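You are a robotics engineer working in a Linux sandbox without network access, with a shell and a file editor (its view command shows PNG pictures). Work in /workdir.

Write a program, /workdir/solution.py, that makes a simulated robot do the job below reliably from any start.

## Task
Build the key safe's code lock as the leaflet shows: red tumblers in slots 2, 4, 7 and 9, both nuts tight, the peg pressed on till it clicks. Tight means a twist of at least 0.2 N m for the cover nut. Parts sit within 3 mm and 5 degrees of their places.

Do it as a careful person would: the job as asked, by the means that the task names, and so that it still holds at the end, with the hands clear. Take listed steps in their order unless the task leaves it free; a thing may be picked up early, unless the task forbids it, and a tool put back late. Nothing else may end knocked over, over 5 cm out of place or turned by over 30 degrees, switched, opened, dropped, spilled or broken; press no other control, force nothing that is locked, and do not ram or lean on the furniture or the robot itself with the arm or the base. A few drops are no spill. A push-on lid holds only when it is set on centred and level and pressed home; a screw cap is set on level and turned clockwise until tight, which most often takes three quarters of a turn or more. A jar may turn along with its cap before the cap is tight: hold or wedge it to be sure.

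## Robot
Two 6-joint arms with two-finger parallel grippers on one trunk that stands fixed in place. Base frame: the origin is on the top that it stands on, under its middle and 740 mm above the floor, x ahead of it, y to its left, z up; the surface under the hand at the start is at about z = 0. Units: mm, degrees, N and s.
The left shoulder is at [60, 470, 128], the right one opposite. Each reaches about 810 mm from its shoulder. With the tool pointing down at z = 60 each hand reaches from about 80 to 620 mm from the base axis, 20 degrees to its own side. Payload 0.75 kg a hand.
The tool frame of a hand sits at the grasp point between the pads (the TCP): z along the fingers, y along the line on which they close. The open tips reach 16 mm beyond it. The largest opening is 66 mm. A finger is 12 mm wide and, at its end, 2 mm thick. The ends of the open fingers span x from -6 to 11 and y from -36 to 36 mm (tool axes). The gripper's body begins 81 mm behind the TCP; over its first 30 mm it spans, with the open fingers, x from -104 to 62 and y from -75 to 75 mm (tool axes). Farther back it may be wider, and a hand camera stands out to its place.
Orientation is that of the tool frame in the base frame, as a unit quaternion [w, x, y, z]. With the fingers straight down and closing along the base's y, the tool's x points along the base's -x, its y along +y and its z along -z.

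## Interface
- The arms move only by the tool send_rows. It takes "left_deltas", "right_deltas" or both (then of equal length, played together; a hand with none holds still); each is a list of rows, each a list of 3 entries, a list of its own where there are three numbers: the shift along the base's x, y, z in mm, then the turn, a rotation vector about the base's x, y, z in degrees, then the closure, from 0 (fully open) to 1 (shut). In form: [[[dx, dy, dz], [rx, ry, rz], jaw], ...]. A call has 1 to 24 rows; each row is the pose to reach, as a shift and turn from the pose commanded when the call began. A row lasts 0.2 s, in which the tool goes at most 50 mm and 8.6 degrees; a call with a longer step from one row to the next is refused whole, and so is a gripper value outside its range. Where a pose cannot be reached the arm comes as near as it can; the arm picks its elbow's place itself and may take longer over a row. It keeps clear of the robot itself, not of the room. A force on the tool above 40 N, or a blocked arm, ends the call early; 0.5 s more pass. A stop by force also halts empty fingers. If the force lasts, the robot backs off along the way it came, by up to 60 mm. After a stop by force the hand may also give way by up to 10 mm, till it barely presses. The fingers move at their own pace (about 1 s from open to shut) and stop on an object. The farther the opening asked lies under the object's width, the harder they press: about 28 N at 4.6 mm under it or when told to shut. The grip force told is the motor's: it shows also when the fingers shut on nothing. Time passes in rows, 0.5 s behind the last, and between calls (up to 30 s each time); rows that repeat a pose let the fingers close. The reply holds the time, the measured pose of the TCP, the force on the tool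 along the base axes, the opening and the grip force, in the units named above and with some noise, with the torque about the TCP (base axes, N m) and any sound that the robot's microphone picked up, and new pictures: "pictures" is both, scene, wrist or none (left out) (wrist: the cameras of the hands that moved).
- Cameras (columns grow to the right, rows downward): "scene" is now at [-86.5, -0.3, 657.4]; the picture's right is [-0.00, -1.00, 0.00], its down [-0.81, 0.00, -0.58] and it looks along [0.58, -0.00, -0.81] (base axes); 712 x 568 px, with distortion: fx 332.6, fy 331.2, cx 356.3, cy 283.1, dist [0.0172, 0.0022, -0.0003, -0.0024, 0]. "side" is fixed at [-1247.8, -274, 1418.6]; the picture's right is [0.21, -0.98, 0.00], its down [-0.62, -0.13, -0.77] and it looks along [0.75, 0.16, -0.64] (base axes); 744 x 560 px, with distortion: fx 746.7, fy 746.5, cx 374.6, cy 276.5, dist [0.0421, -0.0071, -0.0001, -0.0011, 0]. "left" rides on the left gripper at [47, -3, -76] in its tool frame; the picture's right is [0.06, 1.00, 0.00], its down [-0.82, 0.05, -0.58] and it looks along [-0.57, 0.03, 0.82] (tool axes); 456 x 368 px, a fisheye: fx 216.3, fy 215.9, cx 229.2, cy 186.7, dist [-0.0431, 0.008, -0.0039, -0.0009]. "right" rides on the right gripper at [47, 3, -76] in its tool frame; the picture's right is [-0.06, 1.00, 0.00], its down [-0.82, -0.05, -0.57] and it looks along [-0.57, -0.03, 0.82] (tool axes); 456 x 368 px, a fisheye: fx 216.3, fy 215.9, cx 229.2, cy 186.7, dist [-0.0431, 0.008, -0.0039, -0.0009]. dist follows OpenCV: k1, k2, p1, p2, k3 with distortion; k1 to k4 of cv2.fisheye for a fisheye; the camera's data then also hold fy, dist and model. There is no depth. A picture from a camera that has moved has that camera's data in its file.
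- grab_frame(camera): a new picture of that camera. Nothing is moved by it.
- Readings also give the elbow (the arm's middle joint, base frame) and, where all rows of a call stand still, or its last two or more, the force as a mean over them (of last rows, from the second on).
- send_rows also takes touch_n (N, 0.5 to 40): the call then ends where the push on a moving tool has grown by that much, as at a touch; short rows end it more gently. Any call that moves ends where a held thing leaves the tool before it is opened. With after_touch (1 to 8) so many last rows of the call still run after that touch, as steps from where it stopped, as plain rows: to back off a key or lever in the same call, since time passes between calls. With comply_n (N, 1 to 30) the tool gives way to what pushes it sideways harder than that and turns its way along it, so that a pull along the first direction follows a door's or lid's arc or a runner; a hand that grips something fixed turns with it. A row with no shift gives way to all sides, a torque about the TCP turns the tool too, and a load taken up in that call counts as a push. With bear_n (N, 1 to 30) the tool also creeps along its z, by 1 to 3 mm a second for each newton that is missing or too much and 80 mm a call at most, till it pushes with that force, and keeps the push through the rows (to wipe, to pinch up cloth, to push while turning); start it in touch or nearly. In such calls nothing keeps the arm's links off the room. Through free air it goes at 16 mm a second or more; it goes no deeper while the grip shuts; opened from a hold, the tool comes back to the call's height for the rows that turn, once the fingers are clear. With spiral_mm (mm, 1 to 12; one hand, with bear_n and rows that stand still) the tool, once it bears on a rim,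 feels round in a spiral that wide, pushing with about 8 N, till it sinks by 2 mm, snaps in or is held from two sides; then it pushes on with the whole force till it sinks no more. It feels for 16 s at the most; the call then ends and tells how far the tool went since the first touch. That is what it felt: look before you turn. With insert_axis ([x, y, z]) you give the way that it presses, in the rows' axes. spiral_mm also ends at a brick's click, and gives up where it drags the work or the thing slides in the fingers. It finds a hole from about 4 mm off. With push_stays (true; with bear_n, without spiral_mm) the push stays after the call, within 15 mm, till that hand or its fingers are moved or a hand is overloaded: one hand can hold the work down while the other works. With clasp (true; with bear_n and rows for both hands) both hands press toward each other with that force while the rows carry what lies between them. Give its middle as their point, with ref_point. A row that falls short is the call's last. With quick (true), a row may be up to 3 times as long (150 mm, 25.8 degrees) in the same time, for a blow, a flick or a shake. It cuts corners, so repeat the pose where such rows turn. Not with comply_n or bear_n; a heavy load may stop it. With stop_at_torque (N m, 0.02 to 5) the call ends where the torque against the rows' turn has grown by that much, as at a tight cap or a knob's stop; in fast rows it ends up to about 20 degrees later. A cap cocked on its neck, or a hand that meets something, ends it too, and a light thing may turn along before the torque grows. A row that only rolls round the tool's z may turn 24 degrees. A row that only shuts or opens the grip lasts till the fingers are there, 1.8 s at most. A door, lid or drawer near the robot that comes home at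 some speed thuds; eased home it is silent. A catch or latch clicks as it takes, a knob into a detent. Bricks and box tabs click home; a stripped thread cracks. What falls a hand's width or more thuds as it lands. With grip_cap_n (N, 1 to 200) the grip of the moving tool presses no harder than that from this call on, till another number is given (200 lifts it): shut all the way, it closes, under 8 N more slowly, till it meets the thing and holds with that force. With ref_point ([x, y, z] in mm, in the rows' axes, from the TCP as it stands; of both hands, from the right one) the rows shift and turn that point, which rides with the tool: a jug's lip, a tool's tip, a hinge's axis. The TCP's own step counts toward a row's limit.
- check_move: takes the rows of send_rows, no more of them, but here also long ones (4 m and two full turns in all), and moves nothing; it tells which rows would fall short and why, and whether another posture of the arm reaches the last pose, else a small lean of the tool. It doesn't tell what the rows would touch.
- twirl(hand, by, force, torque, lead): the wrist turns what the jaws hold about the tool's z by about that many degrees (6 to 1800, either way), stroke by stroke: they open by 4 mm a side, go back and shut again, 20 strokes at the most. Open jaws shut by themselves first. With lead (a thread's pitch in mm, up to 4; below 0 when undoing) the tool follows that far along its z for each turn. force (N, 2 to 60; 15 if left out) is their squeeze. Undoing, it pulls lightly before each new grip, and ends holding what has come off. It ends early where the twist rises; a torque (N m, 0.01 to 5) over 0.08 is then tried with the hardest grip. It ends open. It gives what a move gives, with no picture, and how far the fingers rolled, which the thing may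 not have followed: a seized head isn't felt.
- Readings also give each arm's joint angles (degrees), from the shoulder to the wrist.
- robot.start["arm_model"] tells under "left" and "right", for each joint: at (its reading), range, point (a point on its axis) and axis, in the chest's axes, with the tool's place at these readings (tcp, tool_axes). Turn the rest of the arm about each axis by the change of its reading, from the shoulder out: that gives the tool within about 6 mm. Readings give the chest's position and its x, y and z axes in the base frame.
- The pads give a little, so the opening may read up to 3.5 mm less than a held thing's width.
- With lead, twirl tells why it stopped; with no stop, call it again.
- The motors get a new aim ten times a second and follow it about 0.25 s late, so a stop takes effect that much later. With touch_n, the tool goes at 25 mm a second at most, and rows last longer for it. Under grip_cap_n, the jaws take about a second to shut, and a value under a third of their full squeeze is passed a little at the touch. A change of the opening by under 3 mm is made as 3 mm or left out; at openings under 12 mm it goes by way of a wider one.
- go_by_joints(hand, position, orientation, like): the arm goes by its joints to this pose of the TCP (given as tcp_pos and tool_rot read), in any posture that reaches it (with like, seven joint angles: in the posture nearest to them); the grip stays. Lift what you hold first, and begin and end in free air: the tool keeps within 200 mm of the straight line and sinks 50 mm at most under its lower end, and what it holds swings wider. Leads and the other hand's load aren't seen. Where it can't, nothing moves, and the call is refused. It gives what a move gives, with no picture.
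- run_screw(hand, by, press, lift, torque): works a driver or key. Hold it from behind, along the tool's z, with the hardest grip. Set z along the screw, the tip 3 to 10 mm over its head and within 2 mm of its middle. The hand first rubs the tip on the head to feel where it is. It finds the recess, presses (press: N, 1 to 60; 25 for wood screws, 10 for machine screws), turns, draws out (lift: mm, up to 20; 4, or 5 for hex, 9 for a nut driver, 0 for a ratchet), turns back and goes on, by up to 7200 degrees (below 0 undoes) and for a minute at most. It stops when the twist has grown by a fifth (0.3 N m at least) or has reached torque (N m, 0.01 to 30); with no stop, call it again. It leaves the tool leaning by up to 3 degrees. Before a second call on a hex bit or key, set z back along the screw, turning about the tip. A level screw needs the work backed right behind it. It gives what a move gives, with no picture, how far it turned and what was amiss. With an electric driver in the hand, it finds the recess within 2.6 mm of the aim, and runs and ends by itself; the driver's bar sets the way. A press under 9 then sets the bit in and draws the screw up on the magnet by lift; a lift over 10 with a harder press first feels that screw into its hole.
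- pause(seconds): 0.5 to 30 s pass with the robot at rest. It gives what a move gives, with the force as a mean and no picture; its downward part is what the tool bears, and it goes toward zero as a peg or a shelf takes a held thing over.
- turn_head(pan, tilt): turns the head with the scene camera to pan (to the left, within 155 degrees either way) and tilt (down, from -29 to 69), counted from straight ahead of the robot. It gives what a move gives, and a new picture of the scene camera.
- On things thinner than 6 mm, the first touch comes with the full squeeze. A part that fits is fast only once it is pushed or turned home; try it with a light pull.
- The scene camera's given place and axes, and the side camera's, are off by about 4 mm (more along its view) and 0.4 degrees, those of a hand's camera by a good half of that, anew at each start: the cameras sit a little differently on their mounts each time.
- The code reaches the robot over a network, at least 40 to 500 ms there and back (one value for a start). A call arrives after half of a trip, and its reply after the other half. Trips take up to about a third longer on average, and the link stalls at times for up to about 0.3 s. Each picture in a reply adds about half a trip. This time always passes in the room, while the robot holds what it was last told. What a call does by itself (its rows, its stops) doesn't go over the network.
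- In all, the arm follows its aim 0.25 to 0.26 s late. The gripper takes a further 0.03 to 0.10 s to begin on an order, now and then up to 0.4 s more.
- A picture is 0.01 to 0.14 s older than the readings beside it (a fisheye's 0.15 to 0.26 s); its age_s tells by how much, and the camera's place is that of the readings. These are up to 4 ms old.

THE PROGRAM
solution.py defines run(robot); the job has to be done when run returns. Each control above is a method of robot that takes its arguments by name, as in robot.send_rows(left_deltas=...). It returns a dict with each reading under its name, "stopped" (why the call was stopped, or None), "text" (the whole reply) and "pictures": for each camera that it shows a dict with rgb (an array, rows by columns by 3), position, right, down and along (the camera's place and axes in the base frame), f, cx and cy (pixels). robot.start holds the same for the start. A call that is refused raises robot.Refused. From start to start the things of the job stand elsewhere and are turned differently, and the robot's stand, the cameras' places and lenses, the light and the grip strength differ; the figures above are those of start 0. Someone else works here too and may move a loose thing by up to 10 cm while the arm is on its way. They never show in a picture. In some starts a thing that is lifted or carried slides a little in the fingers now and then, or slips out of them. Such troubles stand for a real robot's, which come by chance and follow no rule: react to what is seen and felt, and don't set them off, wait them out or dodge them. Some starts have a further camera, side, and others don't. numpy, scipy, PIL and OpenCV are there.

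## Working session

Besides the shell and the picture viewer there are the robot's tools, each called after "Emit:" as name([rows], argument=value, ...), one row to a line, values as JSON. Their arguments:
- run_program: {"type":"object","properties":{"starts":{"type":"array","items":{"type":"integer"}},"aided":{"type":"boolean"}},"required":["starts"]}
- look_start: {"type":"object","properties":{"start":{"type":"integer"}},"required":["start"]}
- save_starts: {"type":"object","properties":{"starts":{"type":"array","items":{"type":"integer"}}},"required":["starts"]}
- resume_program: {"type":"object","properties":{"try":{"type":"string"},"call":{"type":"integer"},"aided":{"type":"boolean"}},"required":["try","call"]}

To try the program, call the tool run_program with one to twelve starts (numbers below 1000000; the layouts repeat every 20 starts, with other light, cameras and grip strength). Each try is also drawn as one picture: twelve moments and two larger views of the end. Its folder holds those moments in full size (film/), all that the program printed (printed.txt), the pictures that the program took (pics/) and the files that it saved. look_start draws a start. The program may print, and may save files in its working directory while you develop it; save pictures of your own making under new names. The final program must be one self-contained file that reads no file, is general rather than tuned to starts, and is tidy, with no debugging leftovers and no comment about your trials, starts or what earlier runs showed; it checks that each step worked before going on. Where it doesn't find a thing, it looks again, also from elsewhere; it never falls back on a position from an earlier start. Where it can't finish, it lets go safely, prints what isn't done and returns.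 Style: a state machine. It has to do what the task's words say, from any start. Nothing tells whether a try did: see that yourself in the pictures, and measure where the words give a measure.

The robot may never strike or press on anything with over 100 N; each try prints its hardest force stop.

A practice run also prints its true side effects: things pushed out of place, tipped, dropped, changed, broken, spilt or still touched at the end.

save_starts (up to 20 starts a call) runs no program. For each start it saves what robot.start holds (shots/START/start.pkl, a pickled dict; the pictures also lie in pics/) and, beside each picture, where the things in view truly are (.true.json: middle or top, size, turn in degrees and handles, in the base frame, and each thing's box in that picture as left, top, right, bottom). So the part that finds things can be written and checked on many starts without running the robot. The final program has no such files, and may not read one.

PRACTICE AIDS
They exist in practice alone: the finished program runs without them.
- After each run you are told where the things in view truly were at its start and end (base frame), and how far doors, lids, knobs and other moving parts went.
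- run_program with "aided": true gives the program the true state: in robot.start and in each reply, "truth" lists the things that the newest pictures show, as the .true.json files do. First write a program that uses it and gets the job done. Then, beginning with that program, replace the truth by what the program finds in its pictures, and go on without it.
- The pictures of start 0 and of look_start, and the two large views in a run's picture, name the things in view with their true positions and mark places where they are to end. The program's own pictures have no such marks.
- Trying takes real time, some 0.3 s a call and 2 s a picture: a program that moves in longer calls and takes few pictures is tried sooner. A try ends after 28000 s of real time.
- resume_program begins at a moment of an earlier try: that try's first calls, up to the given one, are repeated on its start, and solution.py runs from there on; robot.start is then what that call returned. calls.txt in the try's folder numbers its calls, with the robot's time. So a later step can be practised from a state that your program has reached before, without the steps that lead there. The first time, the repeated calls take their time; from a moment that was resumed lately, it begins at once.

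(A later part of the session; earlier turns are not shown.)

```bash
cd /workdir && ls src dev runs | head -100 && cat src/10_geometry.py src/20_view.py
```

```text
dev:
an2.py
an3.py
ba.py
cam0.py
e1.py
e2.py
e3.py
e4.py
e5.py
e6.py
e7.py
e8.py
e9.py
exp_ident.py
fingerba.py
ikfit.py
kfit.py
kin0.py
lib.py
plot.py
quant.py
quant2.py
rec.py
shapeba.py
stiff.py
t_plan.py
t_scene.py

runs:
002_start0
003_start0
003_start1
003_start2
003_start3
004_start0
005_start0
005_start1
005_start2
005_start4
006_start0
007_start0
008_start2
009_start2
010_start2
011_start0
011_start1
011_start2
011_start3
012_start0
012_start2
012_start3
013_start0
013_start20
014_start0
015_start0
016_start0
017_start0
018_start0
019_start0
020_start0
021_start0

src:
10_geometry.py
20_view.py
30_board.py
40_parts.py
50_arm.py
60_plan.py
"""Builds the key safe's code lock with two arms.

Poses are 4x4 matrices in mm and degrees. Unless named otherwise they are in the board frame:
its origin is on the table under the place of the lock case, its axes are the work board's.
"""
import itertools
from dataclasses import dataclass, replace
from enum import Enum

import cv2
import numpy as np
from scipy.spatial import ConvexHull
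from scipy.spatial.transform import Rotation

inv = np.linalg.inv
norm = np.linalg.norm
X, Y, Z = 0, 1, 2


class Setback(Exception):
    """Something did not go as expected; the job looks again and goes on from there."""


# ---------------------------------------------------------------- geometry

def shift(x=0.0, y=0.0, z=0.0):
    x, y, z = np.broadcast_arrays(x, y, z)
    pose = np.tile(np.eye(4), x.shape + (1, 1))
    pose[..., :3, 3] = np.stack([x, y, z], -1)
    return pose


def turn(axis, degrees):
    angle = np.radians(degrees)
    pose = np.tile(np.eye(4), np.shape(angle) + (1, 1))
    i, j = (axis + 1) % 3, (axis + 2) % 3
    pose[..., i, i] = pose[..., j, j] = np.cos(angle)
    pose[..., j, i] = np.sin(angle)
    pose[..., i, j] = -np.sin(angle)
    return pose


def twist(vector):
    """The pose given by a shift and a rotation vector."""
    pose = np.eye(4)
    pose[:3, :3] = cv2.Rodrigues(np.radians(vector[3:6]))[0]
    pose[:3, 3] = vector[:3]
    return pose


def untwist(pose):
    return np.r_[pose[:3, 3], Rotation.from_matrix(pose[:3, :3]).as_rotvec(degrees=True)]


def nudge(pose, vector):
    """The pose shifted along, and turned on the spot about, the axes of its parent frame."""
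    moved = twist(vector)
    moved[:3, :3] = moved[:3, :3] @ pose[:3, :3]
    moved[:3, 3] += pose[:3, 3]
    return moved


def gap(start, end):
    """The vector that nudges one pose onto another."""
    return np.r_[end[:3, 3] - start[:3, 3], untwist(end @ inv(start))[3:]]


def carry(pose, points):
    return np.atleast_2d(points) @ np.swapaxes(pose[..., :3, :3], -1, -2) + pose[..., None, :3, 3]


def unit(vectors):
    return vectors / (norm(vectors, axis=-1, keepdims=True) + 1e-12)


def angle_between(a, b):
    return np.degrees(np.arccos(np.clip(np.sum(unit(a) * unit(b), -1), -1, 1)))


def tilt_of(pose):
    """How far the pose's z axis is off the vertical, be it up or down."""
    return np.degrees(np.arccos(np.abs(pose[..., 2, 2]).clip(0, 1)))


def grid(*axes):
    return np.array(list(itertools.product(*axes)), float)


def solve(residuals, x, prior, scale, steps=3):
    """Robust least squares with a zero-mean prior; gives the solution and its information."""
    for _ in range(steps):
        r = residuals(x)
        jacobian = np.array([residuals(x + step) - r for step in np.eye(len(x)) * 0.01]).T * 100
        weighted = jacobian.T / (1 + (r / scale) ** 2)
        information = weighted @ jacobian
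        x = x - np.linalg.solve(information + prior, weighted @ r + prior @ x)
    return x, information


# ---------------------------------------------------------------- pictures

class View:
    """One picture with its lens and the pose of its camera."""

    def __init__(self, picture):
        self.rgb = cv2.GaussianBlur(np.asarray(picture["rgb"], np.float32), (0, 0), 0.7)
        self.focal = np.array([picture["f"], picture.get("fy", picture["f"])])
        self.centre = np.array([picture["cx"], picture["cy"]])
        self.fisheye = picture.get("model") == "fisheye"
        self.dist = np.array(picture.get("dist", [0] * 5), float)
        axes = np.array([picture["right"], picture["down"], picture["along"]]).T
        self.pose = shift(*picture["position"])
        self.pose[:3, :3] = Rotation.from_matrix(axes).as_matrix()
        self.clear = np.ones(self.rgb.shape[:2], np.uint8)
        if self.fisheye:
            rows, columns = np.indices(self.clear.shape)
            self.clear[np.hypot(columns - self.centre[0], rows - self.centre[1]) > self.focal[0]] = 0

    def project(self, points, pose=None):
        pose = self.pose if pose is None else pose
        p = (points - pose[:3, 3]) @ pose[:3, :3]
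        k = self.dist
        if self.fisheye:
            r = np.hypot(p[..., 0], p[..., 1]) + 1e-9
            angle = np.arctan2(r, p[..., 2])
            a = np.minimum(angle, 1.3) ** 2
            bent = angle * (1 + a * (k[0] + a * (k[1] + a * (k[2] + a * k[3]))))
            return p[..., :2] * (bent / r)[..., None] * self.focal + self.centre
        depth = np.maximum(p[..., 2], 0.25 * norm(p, axis=-1))
        x, y = p[..., 0] / depth, p[..., 1] / depth
        r = x * x + y * y
        gain = 1 + r * (k[0] + r * (k[1] + r * k[4]))
        return np.stack([x * gain + 2 * k[2] * x * y + k[3] * (r + 2 * x * x),
                         y * gain + 2 * k[3] * x * y + k[2] * (r + 2 * y * y)], -1) * self.focal + self.centre

    def rays(self, pixels):
        plane = ((np.reshape(pixels, (-1, 1, 2)) - self.centre) / self.focal).astype(float)
        undistort = cv2.fisheye.undistortPoints if self.fisheye else cv2.undistortPoints
        plane = undistort(plane, np.eye(3), self.dist)[:, 0]
        return unit(np.c_[plane, np.ones(len(plane))]) @ self.pose[:3, :3].T

    def hit(self, pixels, height):
        """Where the pixels' rays meet the level plane at that height."""
        rays, eye = self.rays(pixels), self.pose[:3, 3]
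        return eye + rays * ((height - eye[2]) / np.minimum(rays[:, 2], -1e-3))[:, None]


def sample(image, pixels):
    if not pixels.size:
        return np.zeros(pixels.shape[:-1] + image.shape[2:], image.dtype)
    places = np.reshape(pixels, (-1, pixels.shape[-2], 2)).astype(np.float32)
    return cv2.remap(image, places, None, cv2.INTER_LINEAR).reshape(pixels.shape[:-1] + image.shape[2:])


def disc(size):
    return cv2.getStructuringElement(cv2.MORPH_ELLIPSE, (int(size) | 1,) * 2)


def edge_normals(view, points, tangents, outwards, pose=None):
    """Pixels of edge points, their normals in the picture and the pixels per mm along those."""
    pixels = view.project(points, pose)
    along = view.project(points + 0.1 * tangents, pose) - pixels
    normals = unit(np.c_[along[:, 1], -along[:, 0]])
    gain = 10 * np.sum((view.project(points + 0.1 * outwards, pose) - pixels) * normals, 1)
    return pixels, normals * np.sign(gain)[:, None], np.abs(gain)


def seek_edges(image, pixels, normals, reach):
    """Where the image falls most steeply along each normal, and how steeply (0: nowhere)."""
    steps = np.arange(-reach - 1, reach + 1.01, 0.5)
    profile = sample(image, pixels[:, None] + normals[:, None] * steps[:, None])
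    fall = (profile[:, :-4] - profile[:, 4:]) / 2
    best = fall.argmax(1)
    inner = best.clip(1, fall.shape[1] - 2)
    before, peak, after = (fall[np.arange(len(best)), inner + i] for i in (-1, 0, 1))
    offset = steps[2:-2][inner] + (0.25 * (before - after) / np.minimum(before - 2 * peak + after, -1e-6)).clip(-1, 1)
    return pixels + normals * offset[:, None], np.where(best == inner, peak, 0)
```

```bash
cd /workdir && cat src/30_board.py
```

```text
# ---------------------------------------------------------------- the board and the lock case

MAT_TOP, CASE_TOP, RAIL_TOP, STUD_TOP, RACK_TOP = 12.0, 37.0, 52.0, 72.0, 21.3
SLOTS = {digit: (28.0 if i < 5 else -28.0, 50.0 - 25 * (i % 5))
         for i, digit in enumerate((1, 2, 3, 4, 5, 6, 7, 8, 9, 0))}
CODE = (2, 4, 7, 9)
CHANNEL, POCKET, STUDS = (0.0, 11.0), (0.0, -55.0), ((0.0, 83.0), (0.0, -83.0))
RACKS = ((-45.0, 230.0), (45.0, 230.0))


@dataclass(eq=False)
class Box:
    pose: np.ndarray
    half: np.ndarray


def block(centre, half_x, half_y, top, bottom=0.0):
    return Box(shift(*centre, (top + bottom) / 2), np.array([half_x, half_y, (top - bottom) / 2]))


def moved(pose, boxes):
    return [Box(pose @ box.pose, box.half) for box in boxes]


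BOARD = block((45, 0), 160, 350, MAT_TOP, -50)
BOARD_BOXES = [block((0, 0), 2000, 2000, 0, -200), BOARD] + [block(rack, 16, 98, RACK_TOP) for rack in RACKS]
CASE_BOXES = [block((0, 0), 52, 98, CASE_TOP)] + [block(stud, 39.4, 7.1, RAIL_TOP) for stud in STUDS]
STUD_BOXES = [block(stud, 3, 3, STUD_TOP) for stud in STUDS]


def in_boxes(boxes, points):
    """The points in each box's own frame, and the boxes' half sizes."""
    return carry(inv([box.pose for box in boxes]), points), np.array([box.half for box in boxes])[:, None]


def distances(boxes, points):
    """Signed distance of every point from every box."""
    local, half = in_boxes(boxes, points)
    x, y, z = np.moveaxis(np.abs(local) - half, -1, 0)
    return np.sqrt(x.clip(0) ** 2 + y.clip(0) ** 2 + z.clip(0) ** 2) + np.maximum(np.maximum(x, y), z).clip(None, 0)


def hidden(eye, points, boxes, margin=1.5):
    """Which points lie behind one of the boxes; a box does not hide its own surface."""
    local, half = in_boxes(boxes, points)
    way = in_boxes(boxes, eye)[0] - local + 1e-9
    low, high = (-half - margin - local) / way, (half + margin - local) / way
    enter, leave = np.minimum(low, high).max(-1), np.maximum(low, high).min(-1)
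    return ((enter > 0) & (enter < 1) & (leave > enter)).any(0)


def rim(centre, half_x, half_y, height, spacing, hole=False):
    """Edge points of a level rectangle: place, and direction from bright to dark."""
    rows = []
    for normal in np.array([(1, 0), (-1, 0), (0, 1), (0, -1)]):
        side = np.abs(normal[::-1]) * (half_x, half_y)
        for t in np.linspace(-1, 1, max(4, int(2 * side.max() / spacing) + 1))[1:-1]:
            rows.append([*(centre + normal * (half_x, half_y) + t * side), height, *(-normal if hole else normal), 0])
    return np.array(rows)


def bench_edges():
    """Edge points, their directions, which are the case's, and which show only if a wall faces the camera."""
    around = carry(turn(Z, np.arange(0, 360, 30)), [1, 0, 0])[:, 0]
    board = [rim((45, 0), 156, 346, MAT_TOP, 10, hole=True)] + [rim(rack, 16, 98, RACK_TOP, 9) for rack in RACKS]
    board_rims = [rim((x, y + 40 * i), 7.5, 4.5, RACK_TOP, 4, hole=True) for x, y in RACKS for i in range(-2, 3)]
    case_rims = [rim(slot, 7.55, 4.7, CASE_TOP, 3, hole=True) for slot in SLOTS.values()]
    case_rims += [rim(stud, 39.4, 7.1, RAIL_TOP, 7) for stud in STUDS]
    case_rims += [rim(CHANNEL, 6.6, 50.7, CASE_TOP, 6, hole=True), np.c_[(*POCKET, CASE_TOP) + 7.6 * around, -around]]
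    groups = [np.vstack(board), np.vstack(board_rims), rim((0, 0), 52, 98, CASE_TOP, 6), np.vstack(case_rims)]
    group = np.repeat(np.arange(4), [len(rows) for rows in groups])
    return *np.split(np.vstack(groups), 2, 1), group >= 2, group % 2 == 1


EDGES, EDGE_OUTWARDS, ON_CASE, NEEDS_WALL = bench_edges()
EDGE_BIAS = 0.14


class Bench:
    """Where the lock case and the parts are, as far as it is known."""

    def __init__(self):
        self.case = np.eye(4)
        self.case_spread = np.zeros((3, 3))
        self.parts = []

    def doubt_case(self, mm):
        """The case stands loose on the board, so it may have slid by about that much."""
        self.case_spread += np.diag([mm, mm, mm / 2]) ** 2

    def fixtures(self):
        return BOARD_BOXES + moved(self.case, CASE_BOXES + STUD_BOXES)

    def boxes(self, *but):
        parts = [part for part in self.parts if part not in but]
        return self.fixtures() + [box for part in parts for box in moved(part.pose, part.kind.boxes)]

    def support_height(self, points):
        """The height of what a thing rests on at these places."""
        boxes = BOARD_BOXES + moved(self.case, CASE_BOXES[:1])
        boxes += [moved(part.pose, COVER.boxes)[0] for part in self.parts if part.kind is COVER]
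        local, half = in_boxes(boxes, points)
        tops = np.array([[box.pose[2, 3] + box.half[2]] for box in boxes])
        return np.max((np.abs(local) < half)[..., :2].all(-1) * tops, 0)

    def shifted_case(self, x):
        return nudge(self.case, [x[0], x[1], 0, 0, 0, x[2]])

    def edges(self, case, chosen=slice(None)):
        return np.where(ON_CASE[chosen, None], carry(case, EDGES[chosen]), EDGES[chosen])

    def visible_edges(self, view, case, boxes):
        points = self.edges(case)
        outwards = np.where(ON_CASE[:, None], EDGE_OUTWARDS @ case[:3, :3].T, EDGE_OUTWARDS)
        pixels, normals, gain = edge_normals(view, points, np.cross(outwards, [0, 0, 1]), outwards)
        to_eye = view.pose[:3, 3] - points
        wall_pixels = 10 * view.focal[0] * np.sum(to_eye * outwards, 1) / np.sum(to_eye ** 2, 1)
        seen = (sample(view.clear, pixels) > 0) & (gain > 0.25) & (~NEEDS_WALL | (wall_pixels > 3))
        seen[seen] = ~hidden(view.pose[:3, 3], points[seen], boxes)
        return np.flatnonzero(seen), pixels[seen], normals[seen]

    def search_turn(self, view):
        """The turn of the camera that lays the long outlines best on the mat's borders."""
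        chosen, _, normals = self.visible_edges(view, self.case, self.boxes())
        points, normals = self.edges(self.case, chosen)[~NEEDS_WALL[chosen]], normals[~NEEDS_WALL[chosen]]
        red, green = view.rgb[..., 0], view.rgb[..., 1]
        off_mat = np.clip(10 * (red - green) / (red + green + 10) + 1, -1, 1) * view.clear
        off_mat = cv2.GaussianBlur(off_mat, (0, 0), 3)

        def score(vector):
            pixels = view.project(points, view.pose @ twist(vector))
            return np.sum(sample(off_mat, pixels - 4 * normals) - sample(off_mat, pixels + 4 * normals))

        steps = np.arange(-9.1, 9.2, 1.3)
        best = max(grid([0], [0], [0], steps, steps, np.arange(-8, 8.1, 2)), key=score)
        return gap(view.pose, view.pose @ twist(best))

    def register(self, view, covariance, lost=False):
        """Corrects camera and case by the edges in the picture. Gives the information on the camera, or None."""
        guess, boxes = view.pose, self.boxes()
        image = view.rgb[..., 0] / max(np.percentile(view.rgb[::4, ::4, 0], 90), 60)
        self.doubt_case(0.08)
        prior = np.zeros((9, 9))
        prior[:6, :6], prior[6:, 6:] = inv(covariance), inv(self.case_spread)
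        x = np.r_[self.search_turn(view) if lost else np.zeros(6), 0, 0, 0]
        for reach in (12, 8, 5, 3, 2, 2) if lost else (7, 4, 2, 2):
            view.pose = nudge(guess, x)
            expected, pixels, normals = self.visible_edges(view, self.shifted_case(x[6:]), boxes)
            view.pose = guess
            found, strength = seek_edges(image, pixels, normals, reach)
            chosen, found, normals = (a[strength > 0.03] for a in (expected, found, normals))
            if len(chosen) < 15:
                return None

            def residuals(x):
                projected = view.project(self.edges(self.shifted_case(x[6:]), chosen), nudge(guess, x))
                return np.sum((projected - found) * normals, 1) + EDGE_BIAS

            x, information = solve(residuals, x, prior / 2, reach / 4)
        if np.sum(np.abs(residuals(x)) < 1) < 0.5 * len(expected):
            return None
        view.pose, self.case = nudge(guess, x), self.shifted_case(x[6:])
        posterior = inv(2 * information + prior)
        self.case_spread = posterior[6:, 6:]
        return inv(posterior[:6, :6]) - prior[:6, :6]

    def find_base(self, view):
        """The robot's base in the board frame, from a picture of the head camera; None without a board."""
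        white = np.median(view.rgb[view.rgb[..., 2] >= np.percentile(view.rgb[..., 2], 88)], 0)
        red, green, blue = np.moveaxis((view.rgb + 5) / white, -1, 0)
        mat = ((green > 1.27 * red) & (blue > 1.27 * red) & (blue < 1.35 * green)).astype(np.uint8)
        count, labels, stats, _ = cv2.connectedComponentsWithStats(cv2.morphologyEx(mat, cv2.MORPH_OPEN, disc(3)))
        if count < 2:
            return None
        rows, columns = np.nonzero(labels == 1 + stats[1:, cv2.CC_STAT_AREA].argmax())
        centre, size, angle = cv2.minAreaRect(view.hit(np.c_[columns, rows], MAT_TOP)[:, :2].astype(np.float32))
        angle = (angle + (90 if size[0] > size[1] else 0) + 90) % 180 - 90
        reported = view.pose
        view.pose = inv(shift(*centre) @ turn(Z, angle) @ shift(-BOARD.pose[0, 3])) @ reported
        if self.register(view, np.diag([15, 15, 15, 1, 1, 1]) ** 2) is None:
            return None
        base = turn(Z, gap(reported, view.pose)[5])
        return shift(*(view.pose[:2, 3] - (base @ reported)[:2, 3])) @ base
```

```bash
cd /workdir && cat src/40_parts.py
```

```text
# ---------------------------------------------------------------- the parts

def chamfered(half, inset=0.0, length=0.0):
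    """Corners of a block whose top and bottom ends taper."""
    x, y, z = half
    signs = grid((1, -1), (1, -1), (1, -1))
    return np.vstack([signs * (x, y, z - length), signs * (x - inset, y - inset, z)])


def lathe(*profile):
    """Corners of a turned shape, from pairs of radius and height."""
    return carry(turn(Z, np.arange(0, 360, 15)), [(radius, 0, height) for radius, height in profile]).reshape(-1, 3)


@dataclass
class Pinch:
    """Two opposite faces to grip, across y of the frame, with their half size and the spots (x, z) for the pads."""
    frame: np.ndarray
    width: float
    face: tuple
    spots: np.ndarray
    cost: float = 0.0


def all_round(width, heights):
    return [Pinch(turn(Z, spin), width, (99, 99), grid([0], heights)) for spin in range(0, 180, 15)]


@dataclass(eq=False)
class Kind:
    """A sort of part. Its frame is in the middle of its bounding box, with z up as it is built in.

    rests holds the ways it can lie, in groups by the number of quarter turns that bring it upright.
    """
    name: str
    colour: str
    pieces: list
    rests: list
    pinches: list
    round: bool = False
    reversible: bool = True

    def __post_init__(self):
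        self.corners = np.vstack(self.pieces)
        self.half = self.corners.max(0)
        self.boxes = [Box(shift(*(p.max(0) + p.min(0)) / 2), np.ptp(p, axis=0) / 2) for p in self.pieces]
        self.symmetries = turn(Z, np.arange(0, 360, 15 if self.round else 180 if self.reversible else 360))
        if self.reversible:
            self.symmetries = np.vstack([self.symmetries, self.symmetries @ turn(X, 180)])


@dataclass(eq=False)
class Part:
    kind: Kind
    pose: np.ndarray
    score: float = 0.0
    exact: bool = False
    seated: bool = False

    @property
    def centre(self):
        return self.pose[:3, 3]


UPRIGHT, ON_SIDE, ON_END, INVERTED = np.eye(4), turn(X, 90), turn(Y, 90), turn(X, 180)
TUMBLER = ([chamfered((7, 4, 14), 1.3, 2.5)], [[UPRIGHT], [ON_SIDE, ON_END]],
           [Pinch(UPRIGHT, 8, (7, 11.5), grid((-3, 0, 3), (-7, 0, 7))),
            Pinch(turn(Z, 90), 14, (4, 11.5), grid((-3.5, -2, 0, 2, 3.5), (-7, 0, 7))),
            Pinch(ON_SIDE, 28, (6, 3), grid((-2, 0, 2), (-2, 0, 2)), 2)])
RED, BLUE = Kind("red tumbler", "red", *TUMBLER), Kind("blue tumbler", "blue", *TUMBLER)
SLIDE = Kind("slide", "yellow", [chamfered((50, 6, 12), 1.3, 2)], [[UPRIGHT], [ON_END], [ON_SIDE]],
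             [Pinch(UPRIGHT, 12, (50, 10), grid((-20, 0, 20), (-6, 0, 6))),
              Pinch(ON_SIDE, 24, (49, 5), grid((-20, 0, 20), (-2, 0, 2)))])
SPRING = Kind("spring", "steel", [lathe((7, -13), (7, 13))], [[UPRIGHT], [ON_SIDE]],
              all_round(14, (-8, 0, 8)), round=True)
NUT = Kind("nut", "yellow", [lathe((13.2, -2.5), (13.2, 6.5)), lathe((8, -6.5), (8, -2.5))],
           [[UPRIGHT], [ON_SIDE], [INVERTED]], all_round(26, (1,)), round=True, reversible=False)
PEG = Kind("peg", "yellow", [lathe((9, -13), (9, -0.8)), lathe((5.2, -1), (5.2, 10)), lathe((7.9, 9.6), (7.9, 13))],
           [[UPRIGHT], [turn(X, 94)], [INVERTED]], all_round(18, (-6,)), round=True, reversible=False)
COVER = Kind("cover", "black",
             [chamfered((45, 98, 2)) - (0, 0, 11), chamfered((16, 22, 6)) - (0, 0, 3), lathe((3.5, 3), (3.5, 13))],
             [[UPRIGHT]], [Pinch(UPRIGHT, 44, (16, 9), grid([0], [-2.5])),
                           Pinch(turn(Z, 90), 32, (22, 9), grid([0], [-2.5]), 3)], reversible=False)
KINDS = [COVER, SLIDE, NUT, PEG, RED, BLUE, SPRING]


# ---------------------------------------------------------------- finding the parts

MAT_GRID = grid(range(-105, 200, 8), range(-340, 341, 8), [MAT_TOP])


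def tints(rgb):
    """For each colour, a contrast that is about zero or less on table, mat, wood and metal."""
    red, green, blue = np.moveaxis(rgb, -1, 0)
    return {"red": red - 1.7 * green + 0.7 * blue, "blue": blue - green,
            "yellow": green - blue - 1.4 * np.maximum(red - green, 0)}


def add_cues(view):
    """Gives a placed view, for each colour, a vote from -1 to 1 per pixel and an image for exact edges."""
    pixels = view.project(MAT_GRID)
    mat = sample(view.rgb, pixels)[sample(view.clear, pixels) > 0]
    mat = np.vstack([mat[(mat[:, 1] > 1.2 * mat[:, 0]) & (mat[:, 1] > 25)], (80, 117, 110)])
    balance = (65, 100, 102) / np.median(mat / mat[:, 1:2], 0) / np.percentile(mat[:, 1], 75)
    rgb = view.rgb * balance.astype(np.float32)
    log = np.log(rgb + 4)
    chroma, view.edges = tints(log), tints(rgb)
    view.votes = {colour: ((chroma[colour] - limit) / 0.1).clip(-1, 1)
                  for colour, limit in (("red", 0.2), ("blue", 0.17), ("yellow", 0.35))}
    view.votes["red"] = np.minimum(view.votes["red"], (log[..., 0] - log[..., 2]) / 0.1).clip(-1, 1)
    view.votes["yellow"][(view.rgb[..., 1] > 240) & (chroma["yellow"] > 0.12) & (chroma["yellow"] < 0.4)] = 0.3
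    grey = np.minimum((log[..., 0] - log[..., 1] + 0.3) / 0.06, (0.2 - np.abs(chroma["blue"])) / 0.06)
    grey = np.minimum(grey, -view.votes["red"]).clip(-1, 1)
    size = 7 if view.fisheye else 3
    light = log[..., 1]
    groove = np.minimum((cv2.morphologyEx(light, cv2.MORPH_CLOSE, disc(5 * size)) - light - 0.4) / 0.1, grey)
    if not view.fisheye:
        speck = grey - cv2.dilate(cv2.morphologyEx(grey, cv2.MORPH_OPEN, disc(13)), disc(3)) - 1
        groove = np.maximum(groove, speck)
    steel = np.minimum(cv2.dilate(groove, disc(size)), cv2.morphologyEx(grey, cv2.MORPH_CLOSE, disc(size)))
    view.votes["steel"] = cv2.morphologyEx(steel, cv2.MORPH_OPEN, disc(size)).clip(-1, 1)
    view.votes["black"] = np.minimum(grey, (4.65 - light) / 0.1).clip(-1, 1)
    for colour in ("steel", "black"):
        view.edges[colour] = 15 * cv2.GaussianBlur(view.votes[colour], (0, 0), 1)
    for votes in view.votes.values():
        votes *= view.clear
    return view


def outline(view, kind, pose, count=48):
    """Points on the part's outline as the camera sees it: in its own frame, as pixels, and their normals."""
    eye = carry(inv(pose), view.pose[:3, 3])[0]
    ahead = unit(-eye)
    across = np.linalg.svd(ahead[None])[2][1:] * norm(eye)

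    def flat(points):
        return ((points - eye) @ across.T / np.maximum((points - eye) @ ahead, 1)[:, None]).astype(np.float32)

    rings = [piece[cv2.convexHull(flat(piece), returnPoints=False)[:, 0]] for piece in kind.pieces]
    lengths = [np.r_[0, np.cumsum(norm(flat(np.roll(ring, -1, 0)) - flat(ring), axis=1))] for ring in rings]
    spacing = min(max(length[-1] for length in lengths) / count, 4)
    rows = []
    for ring, length in zip(rings, lengths):
        places = np.arange(spacing / 2, length[-1], spacing)
        index = np.searchsorted(length, places) - 1
        sides = np.roll(ring, -1, 0)[index] - ring[index]
        points = ring[index] + sides * ((places - length[index]) / np.diff(length)[index])[:, None]
        others = [flat(other) for other in rings if other is not ring]
        free = [all(cv2.pointPolygonTest(other, point, True) < -0.7 for other in others)
                for point in flat(points).tolist()]
        rows.append(np.hstack([points, unit(sides), unit(points - ring.mean(0))])[free])
    points, tangents, outwards = np.split(np.vstack(rows), 3, 1)
    pixels, normals, _ = edge_normals(view, points, tangents, outwards, inv(pose) @ view.pose)
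    return points, pixels, normals


def refine(views, kind, pose, boxes, freedom, reaches=(4, 2, 2)):
    """Fits the outline in all views. The rows of freedom are the ways in which the pose may be off.

    Gives the pose and the share of the outline that lies on edges.
    """
    x, met, seen, whole = np.zeros(7), 0, 0, 0
    prior = np.diag(np.r_[np.zeros(6), 8.0])
    prior[:6, :6] = inv(freedom.T @ freedom) / 2
    for stage, reach in enumerate(reaches):
        matches, seen, whole = [], 0, 0
        for view in views:
            points, pixels, normals = outline(view, kind, nudge(pose, x))
            shown = sample(view.clear, pixels) > 0
            shown &= ~hidden(view.pose[:3, 3], carry(nudge(pose, x), points), boxes, 0.3)
            seen, whole = seen + shown.sum(), whole + len(shown)
            votes = view.votes[kind.colour]
            image = view.edges[kind.colour] if stage >= len(reaches) - 2 else 15 * votes
            found, strength = seek_edges(image, pixels[shown], normals[shown], reach)
            good = (strength > 1.5) & (sample(votes, found - (2.5 if view.fisheye else 1.2) * normals[shown]) > -0.5)
            matches.append((view, points[shown][good], found[good], normals[shown][good]))

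        def residuals(x):
            trial, blur = nudge(pose, x), x[6]
            return blur + np.concatenate([np.sum((view.project(carry(trial, points)) - found) * normals, 1)
                                          for view, points, found, normals in matches])

        x = solve(residuals, x, prior, reach / 3)[0]
        x[6] = np.clip(x[6], -0.6, 0.6)
        met = np.sum(np.exp(-residuals(x) ** 2 / 2))
    return nudge(pose, x), met / max(seen, 0.2 * whole)


def rested(kind, rotation, point, height):
    """The pose in which the part, so turned, rests at that place on a surface of that height."""
    return shift(point[0], point[1], height - carry(rotation, kind.corners)[:, 2].min()) @ rotation


def paint(image, view, pieces, pose, origin=(0, 0)):
    for piece in pieces:
        pixels = np.round((view.project(carry(pose, piece)) - origin) * 16).astype(np.int32)
        cv2.fillConvexPoly(image, cv2.convexHull(pixels), 1, cv2.LINE_8, 4)
    return image


def postures(kind, leaning):
    """The turns in which a part may be found: resting on a face, or leaning anyhow."""
    rests = sum(kind.rests, [])
    if leaning:
        rests = [turn(X, tilt) @ turn(Z, spin) for tilt in range(0, 91 if kind.reversible else 181, 30)
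                 for spin in ([0] if kind.round or tilt == 0 else range(0, 180, 45))]
    step = 30 if leaning else 6 if kind.half.max() > 30 else 15
    span = 90 if kind is COVER or kind.reversible and not leaning else 180
    return [turn(Z, yaw) @ rest for rest in rests
            for yaw in ([0] if kind.round and tilt_of(rest) < 1 else range(-span, span, step))]


RESTING, PROPPED, LEANING = (np.diag(spread) for spread in (
    (6, 6, 0.2, 0.3, 0.3, 20), (6, 6, 4, 1.5, 1.5, 20), (6, 6, 6, 20, 20, 20)))


def match(bench, views, votes, kind, point, leaning):
    """The part of that kind which fits best near the point, and the votes that it covers in square mm."""
    steps = np.arange(-18, 18.1, 1.5) * (2.5 if kind is COVER else 1)
    places = grid(point[0] + steps, point[1] + steps, range(-12, 25, 3) if leaning else [6 if kind is COVER else 0])
    places[:, 2] = (places[:, 2] + bench.support_height(places)).clip(0)
    support = bench.support_height(point)[0]
    guesses = []
    for rotation in postures(kind, leaning):
        pose, covered = rested(kind, rotation, point, support), 0
        centres = places + (0, 0, pose[2, 3] - support)
        for view, image in zip(views, votes):
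            scale = view.focal[0] / norm(view.pose[:3, 3] - point)
            size, reach = int(1.3 * norm(kind.half) * scale) + 2, int(1.7 * steps[-1] * scale) + 2
            middle = view.project(pose[:3, 3])
            shape = paint(np.zeros((2 * size + 1,) * 2, np.float32), view, kind.pieces, pose, middle - size)
            window = cv2.getRectSubPix(image, (2 * (size + reach) + 1,) * 2, middle.tolist())
            response = cv2.matchTemplate(window, shape, cv2.TM_CCORR) / float(scale ** 2 * len(views))
            covered += sample(response, view.project(centres) - middle + reach)
        guesses.append((covered.max(), shift(*centres[covered.argmax()]) @ rotation))
    guesses.sort(key=lambda guess: -guess[0])
    close = views[0].fisheye
    freedom = LEANING if leaning else PROPPED if kind is COVER and close else RESTING
    fits = []
    for covered, pose in guesses[:(8 if leaning else 4) if close else 1]:
        pose, score = refine(views, kind, pose, bench.boxes(), freedom, (7, 4, 3, 2, 2) if close else (2, 2))
        fits.append((Part(kind, pose, score, close and score > 0.5), covered))
    return max(fits, key=lambda fit: fit[0].score)


def find_parts(bench, views, within, kinds):
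    """Adds to the bench the parts of these kinds that show at places for which within() holds."""
    for colour in dict.fromkeys(kind.colour for kind in kinds):
        votes = [view.votes[colour].copy() for view in views]
        open_pixels = [(image > 0).astype(np.uint8) for image in votes]

        def explain(pieces, pose):
            for view, image, pixels in zip(views, votes, open_pixels):
                shape = paint(np.zeros_like(pixels), view, pieces, pose)
                image[shape > 0] = 0
                pixels[cv2.dilate(shape, disc(7 if view.fisheye else 3)) > 0] = 0

        for part in bench.parts:
            if part.kind.colour == colour or colour == "steel":
                explain(part.kind.pieces, part.pose)
        if colour in ("steel", "black"):
            for box in bench.fixtures()[2:]:
                explain([chamfered(box.half)], box.pose)
        for view, pixels in zip(views, open_pixels):
            for _ in range(20):
                _, labels, stats, middles = cv2.connectedComponentsWithStats(pixels)
                middles = np.nan_to_num(middles)
                points = view.hit(middles, bench.support_height(view.hit(middles, 25)) + 10)
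                areas = stats[:, cv2.CC_STAT_AREA] * (norm(points - view.pose[:3, 3], axis=1) / view.focal[0]) ** 2
                areas *= within(points) & (np.arange(len(areas)) > 0)
                blob = areas.argmax()
                if areas[blob] < (4000 if colour == "black" else 60 if view.fisheye else 30):
                    break
                sorts = [kind for kind in kinds if kind.colour == colour and (kind is not SLIDE or areas[blob] > 400)]
                best = None
                for leaning in (False, True)[:1 + (view.fisheye and colour != "black")] if sorts else ():
                    fits = [match(bench, views, votes, kind, points[blob], leaning) for kind in sorts]
                    part, covered = max(fits, key=lambda fit: fit[1] * (fit[0].score + 0.3))
                    if covered > 0 and part.score > (best.score + 0.1 if best else 0.25):
                        best = part
                    if part.score > 0.7:
                        break
                before = pixels[labels == blob].sum()
                if best:
                    bench.parts.append(best)
                    explain(best.kind.pieces, best.pose)
                if pixels[labels == blob].sum() > 0.85 * before:
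                    pixels[labels == blob] = 0
```

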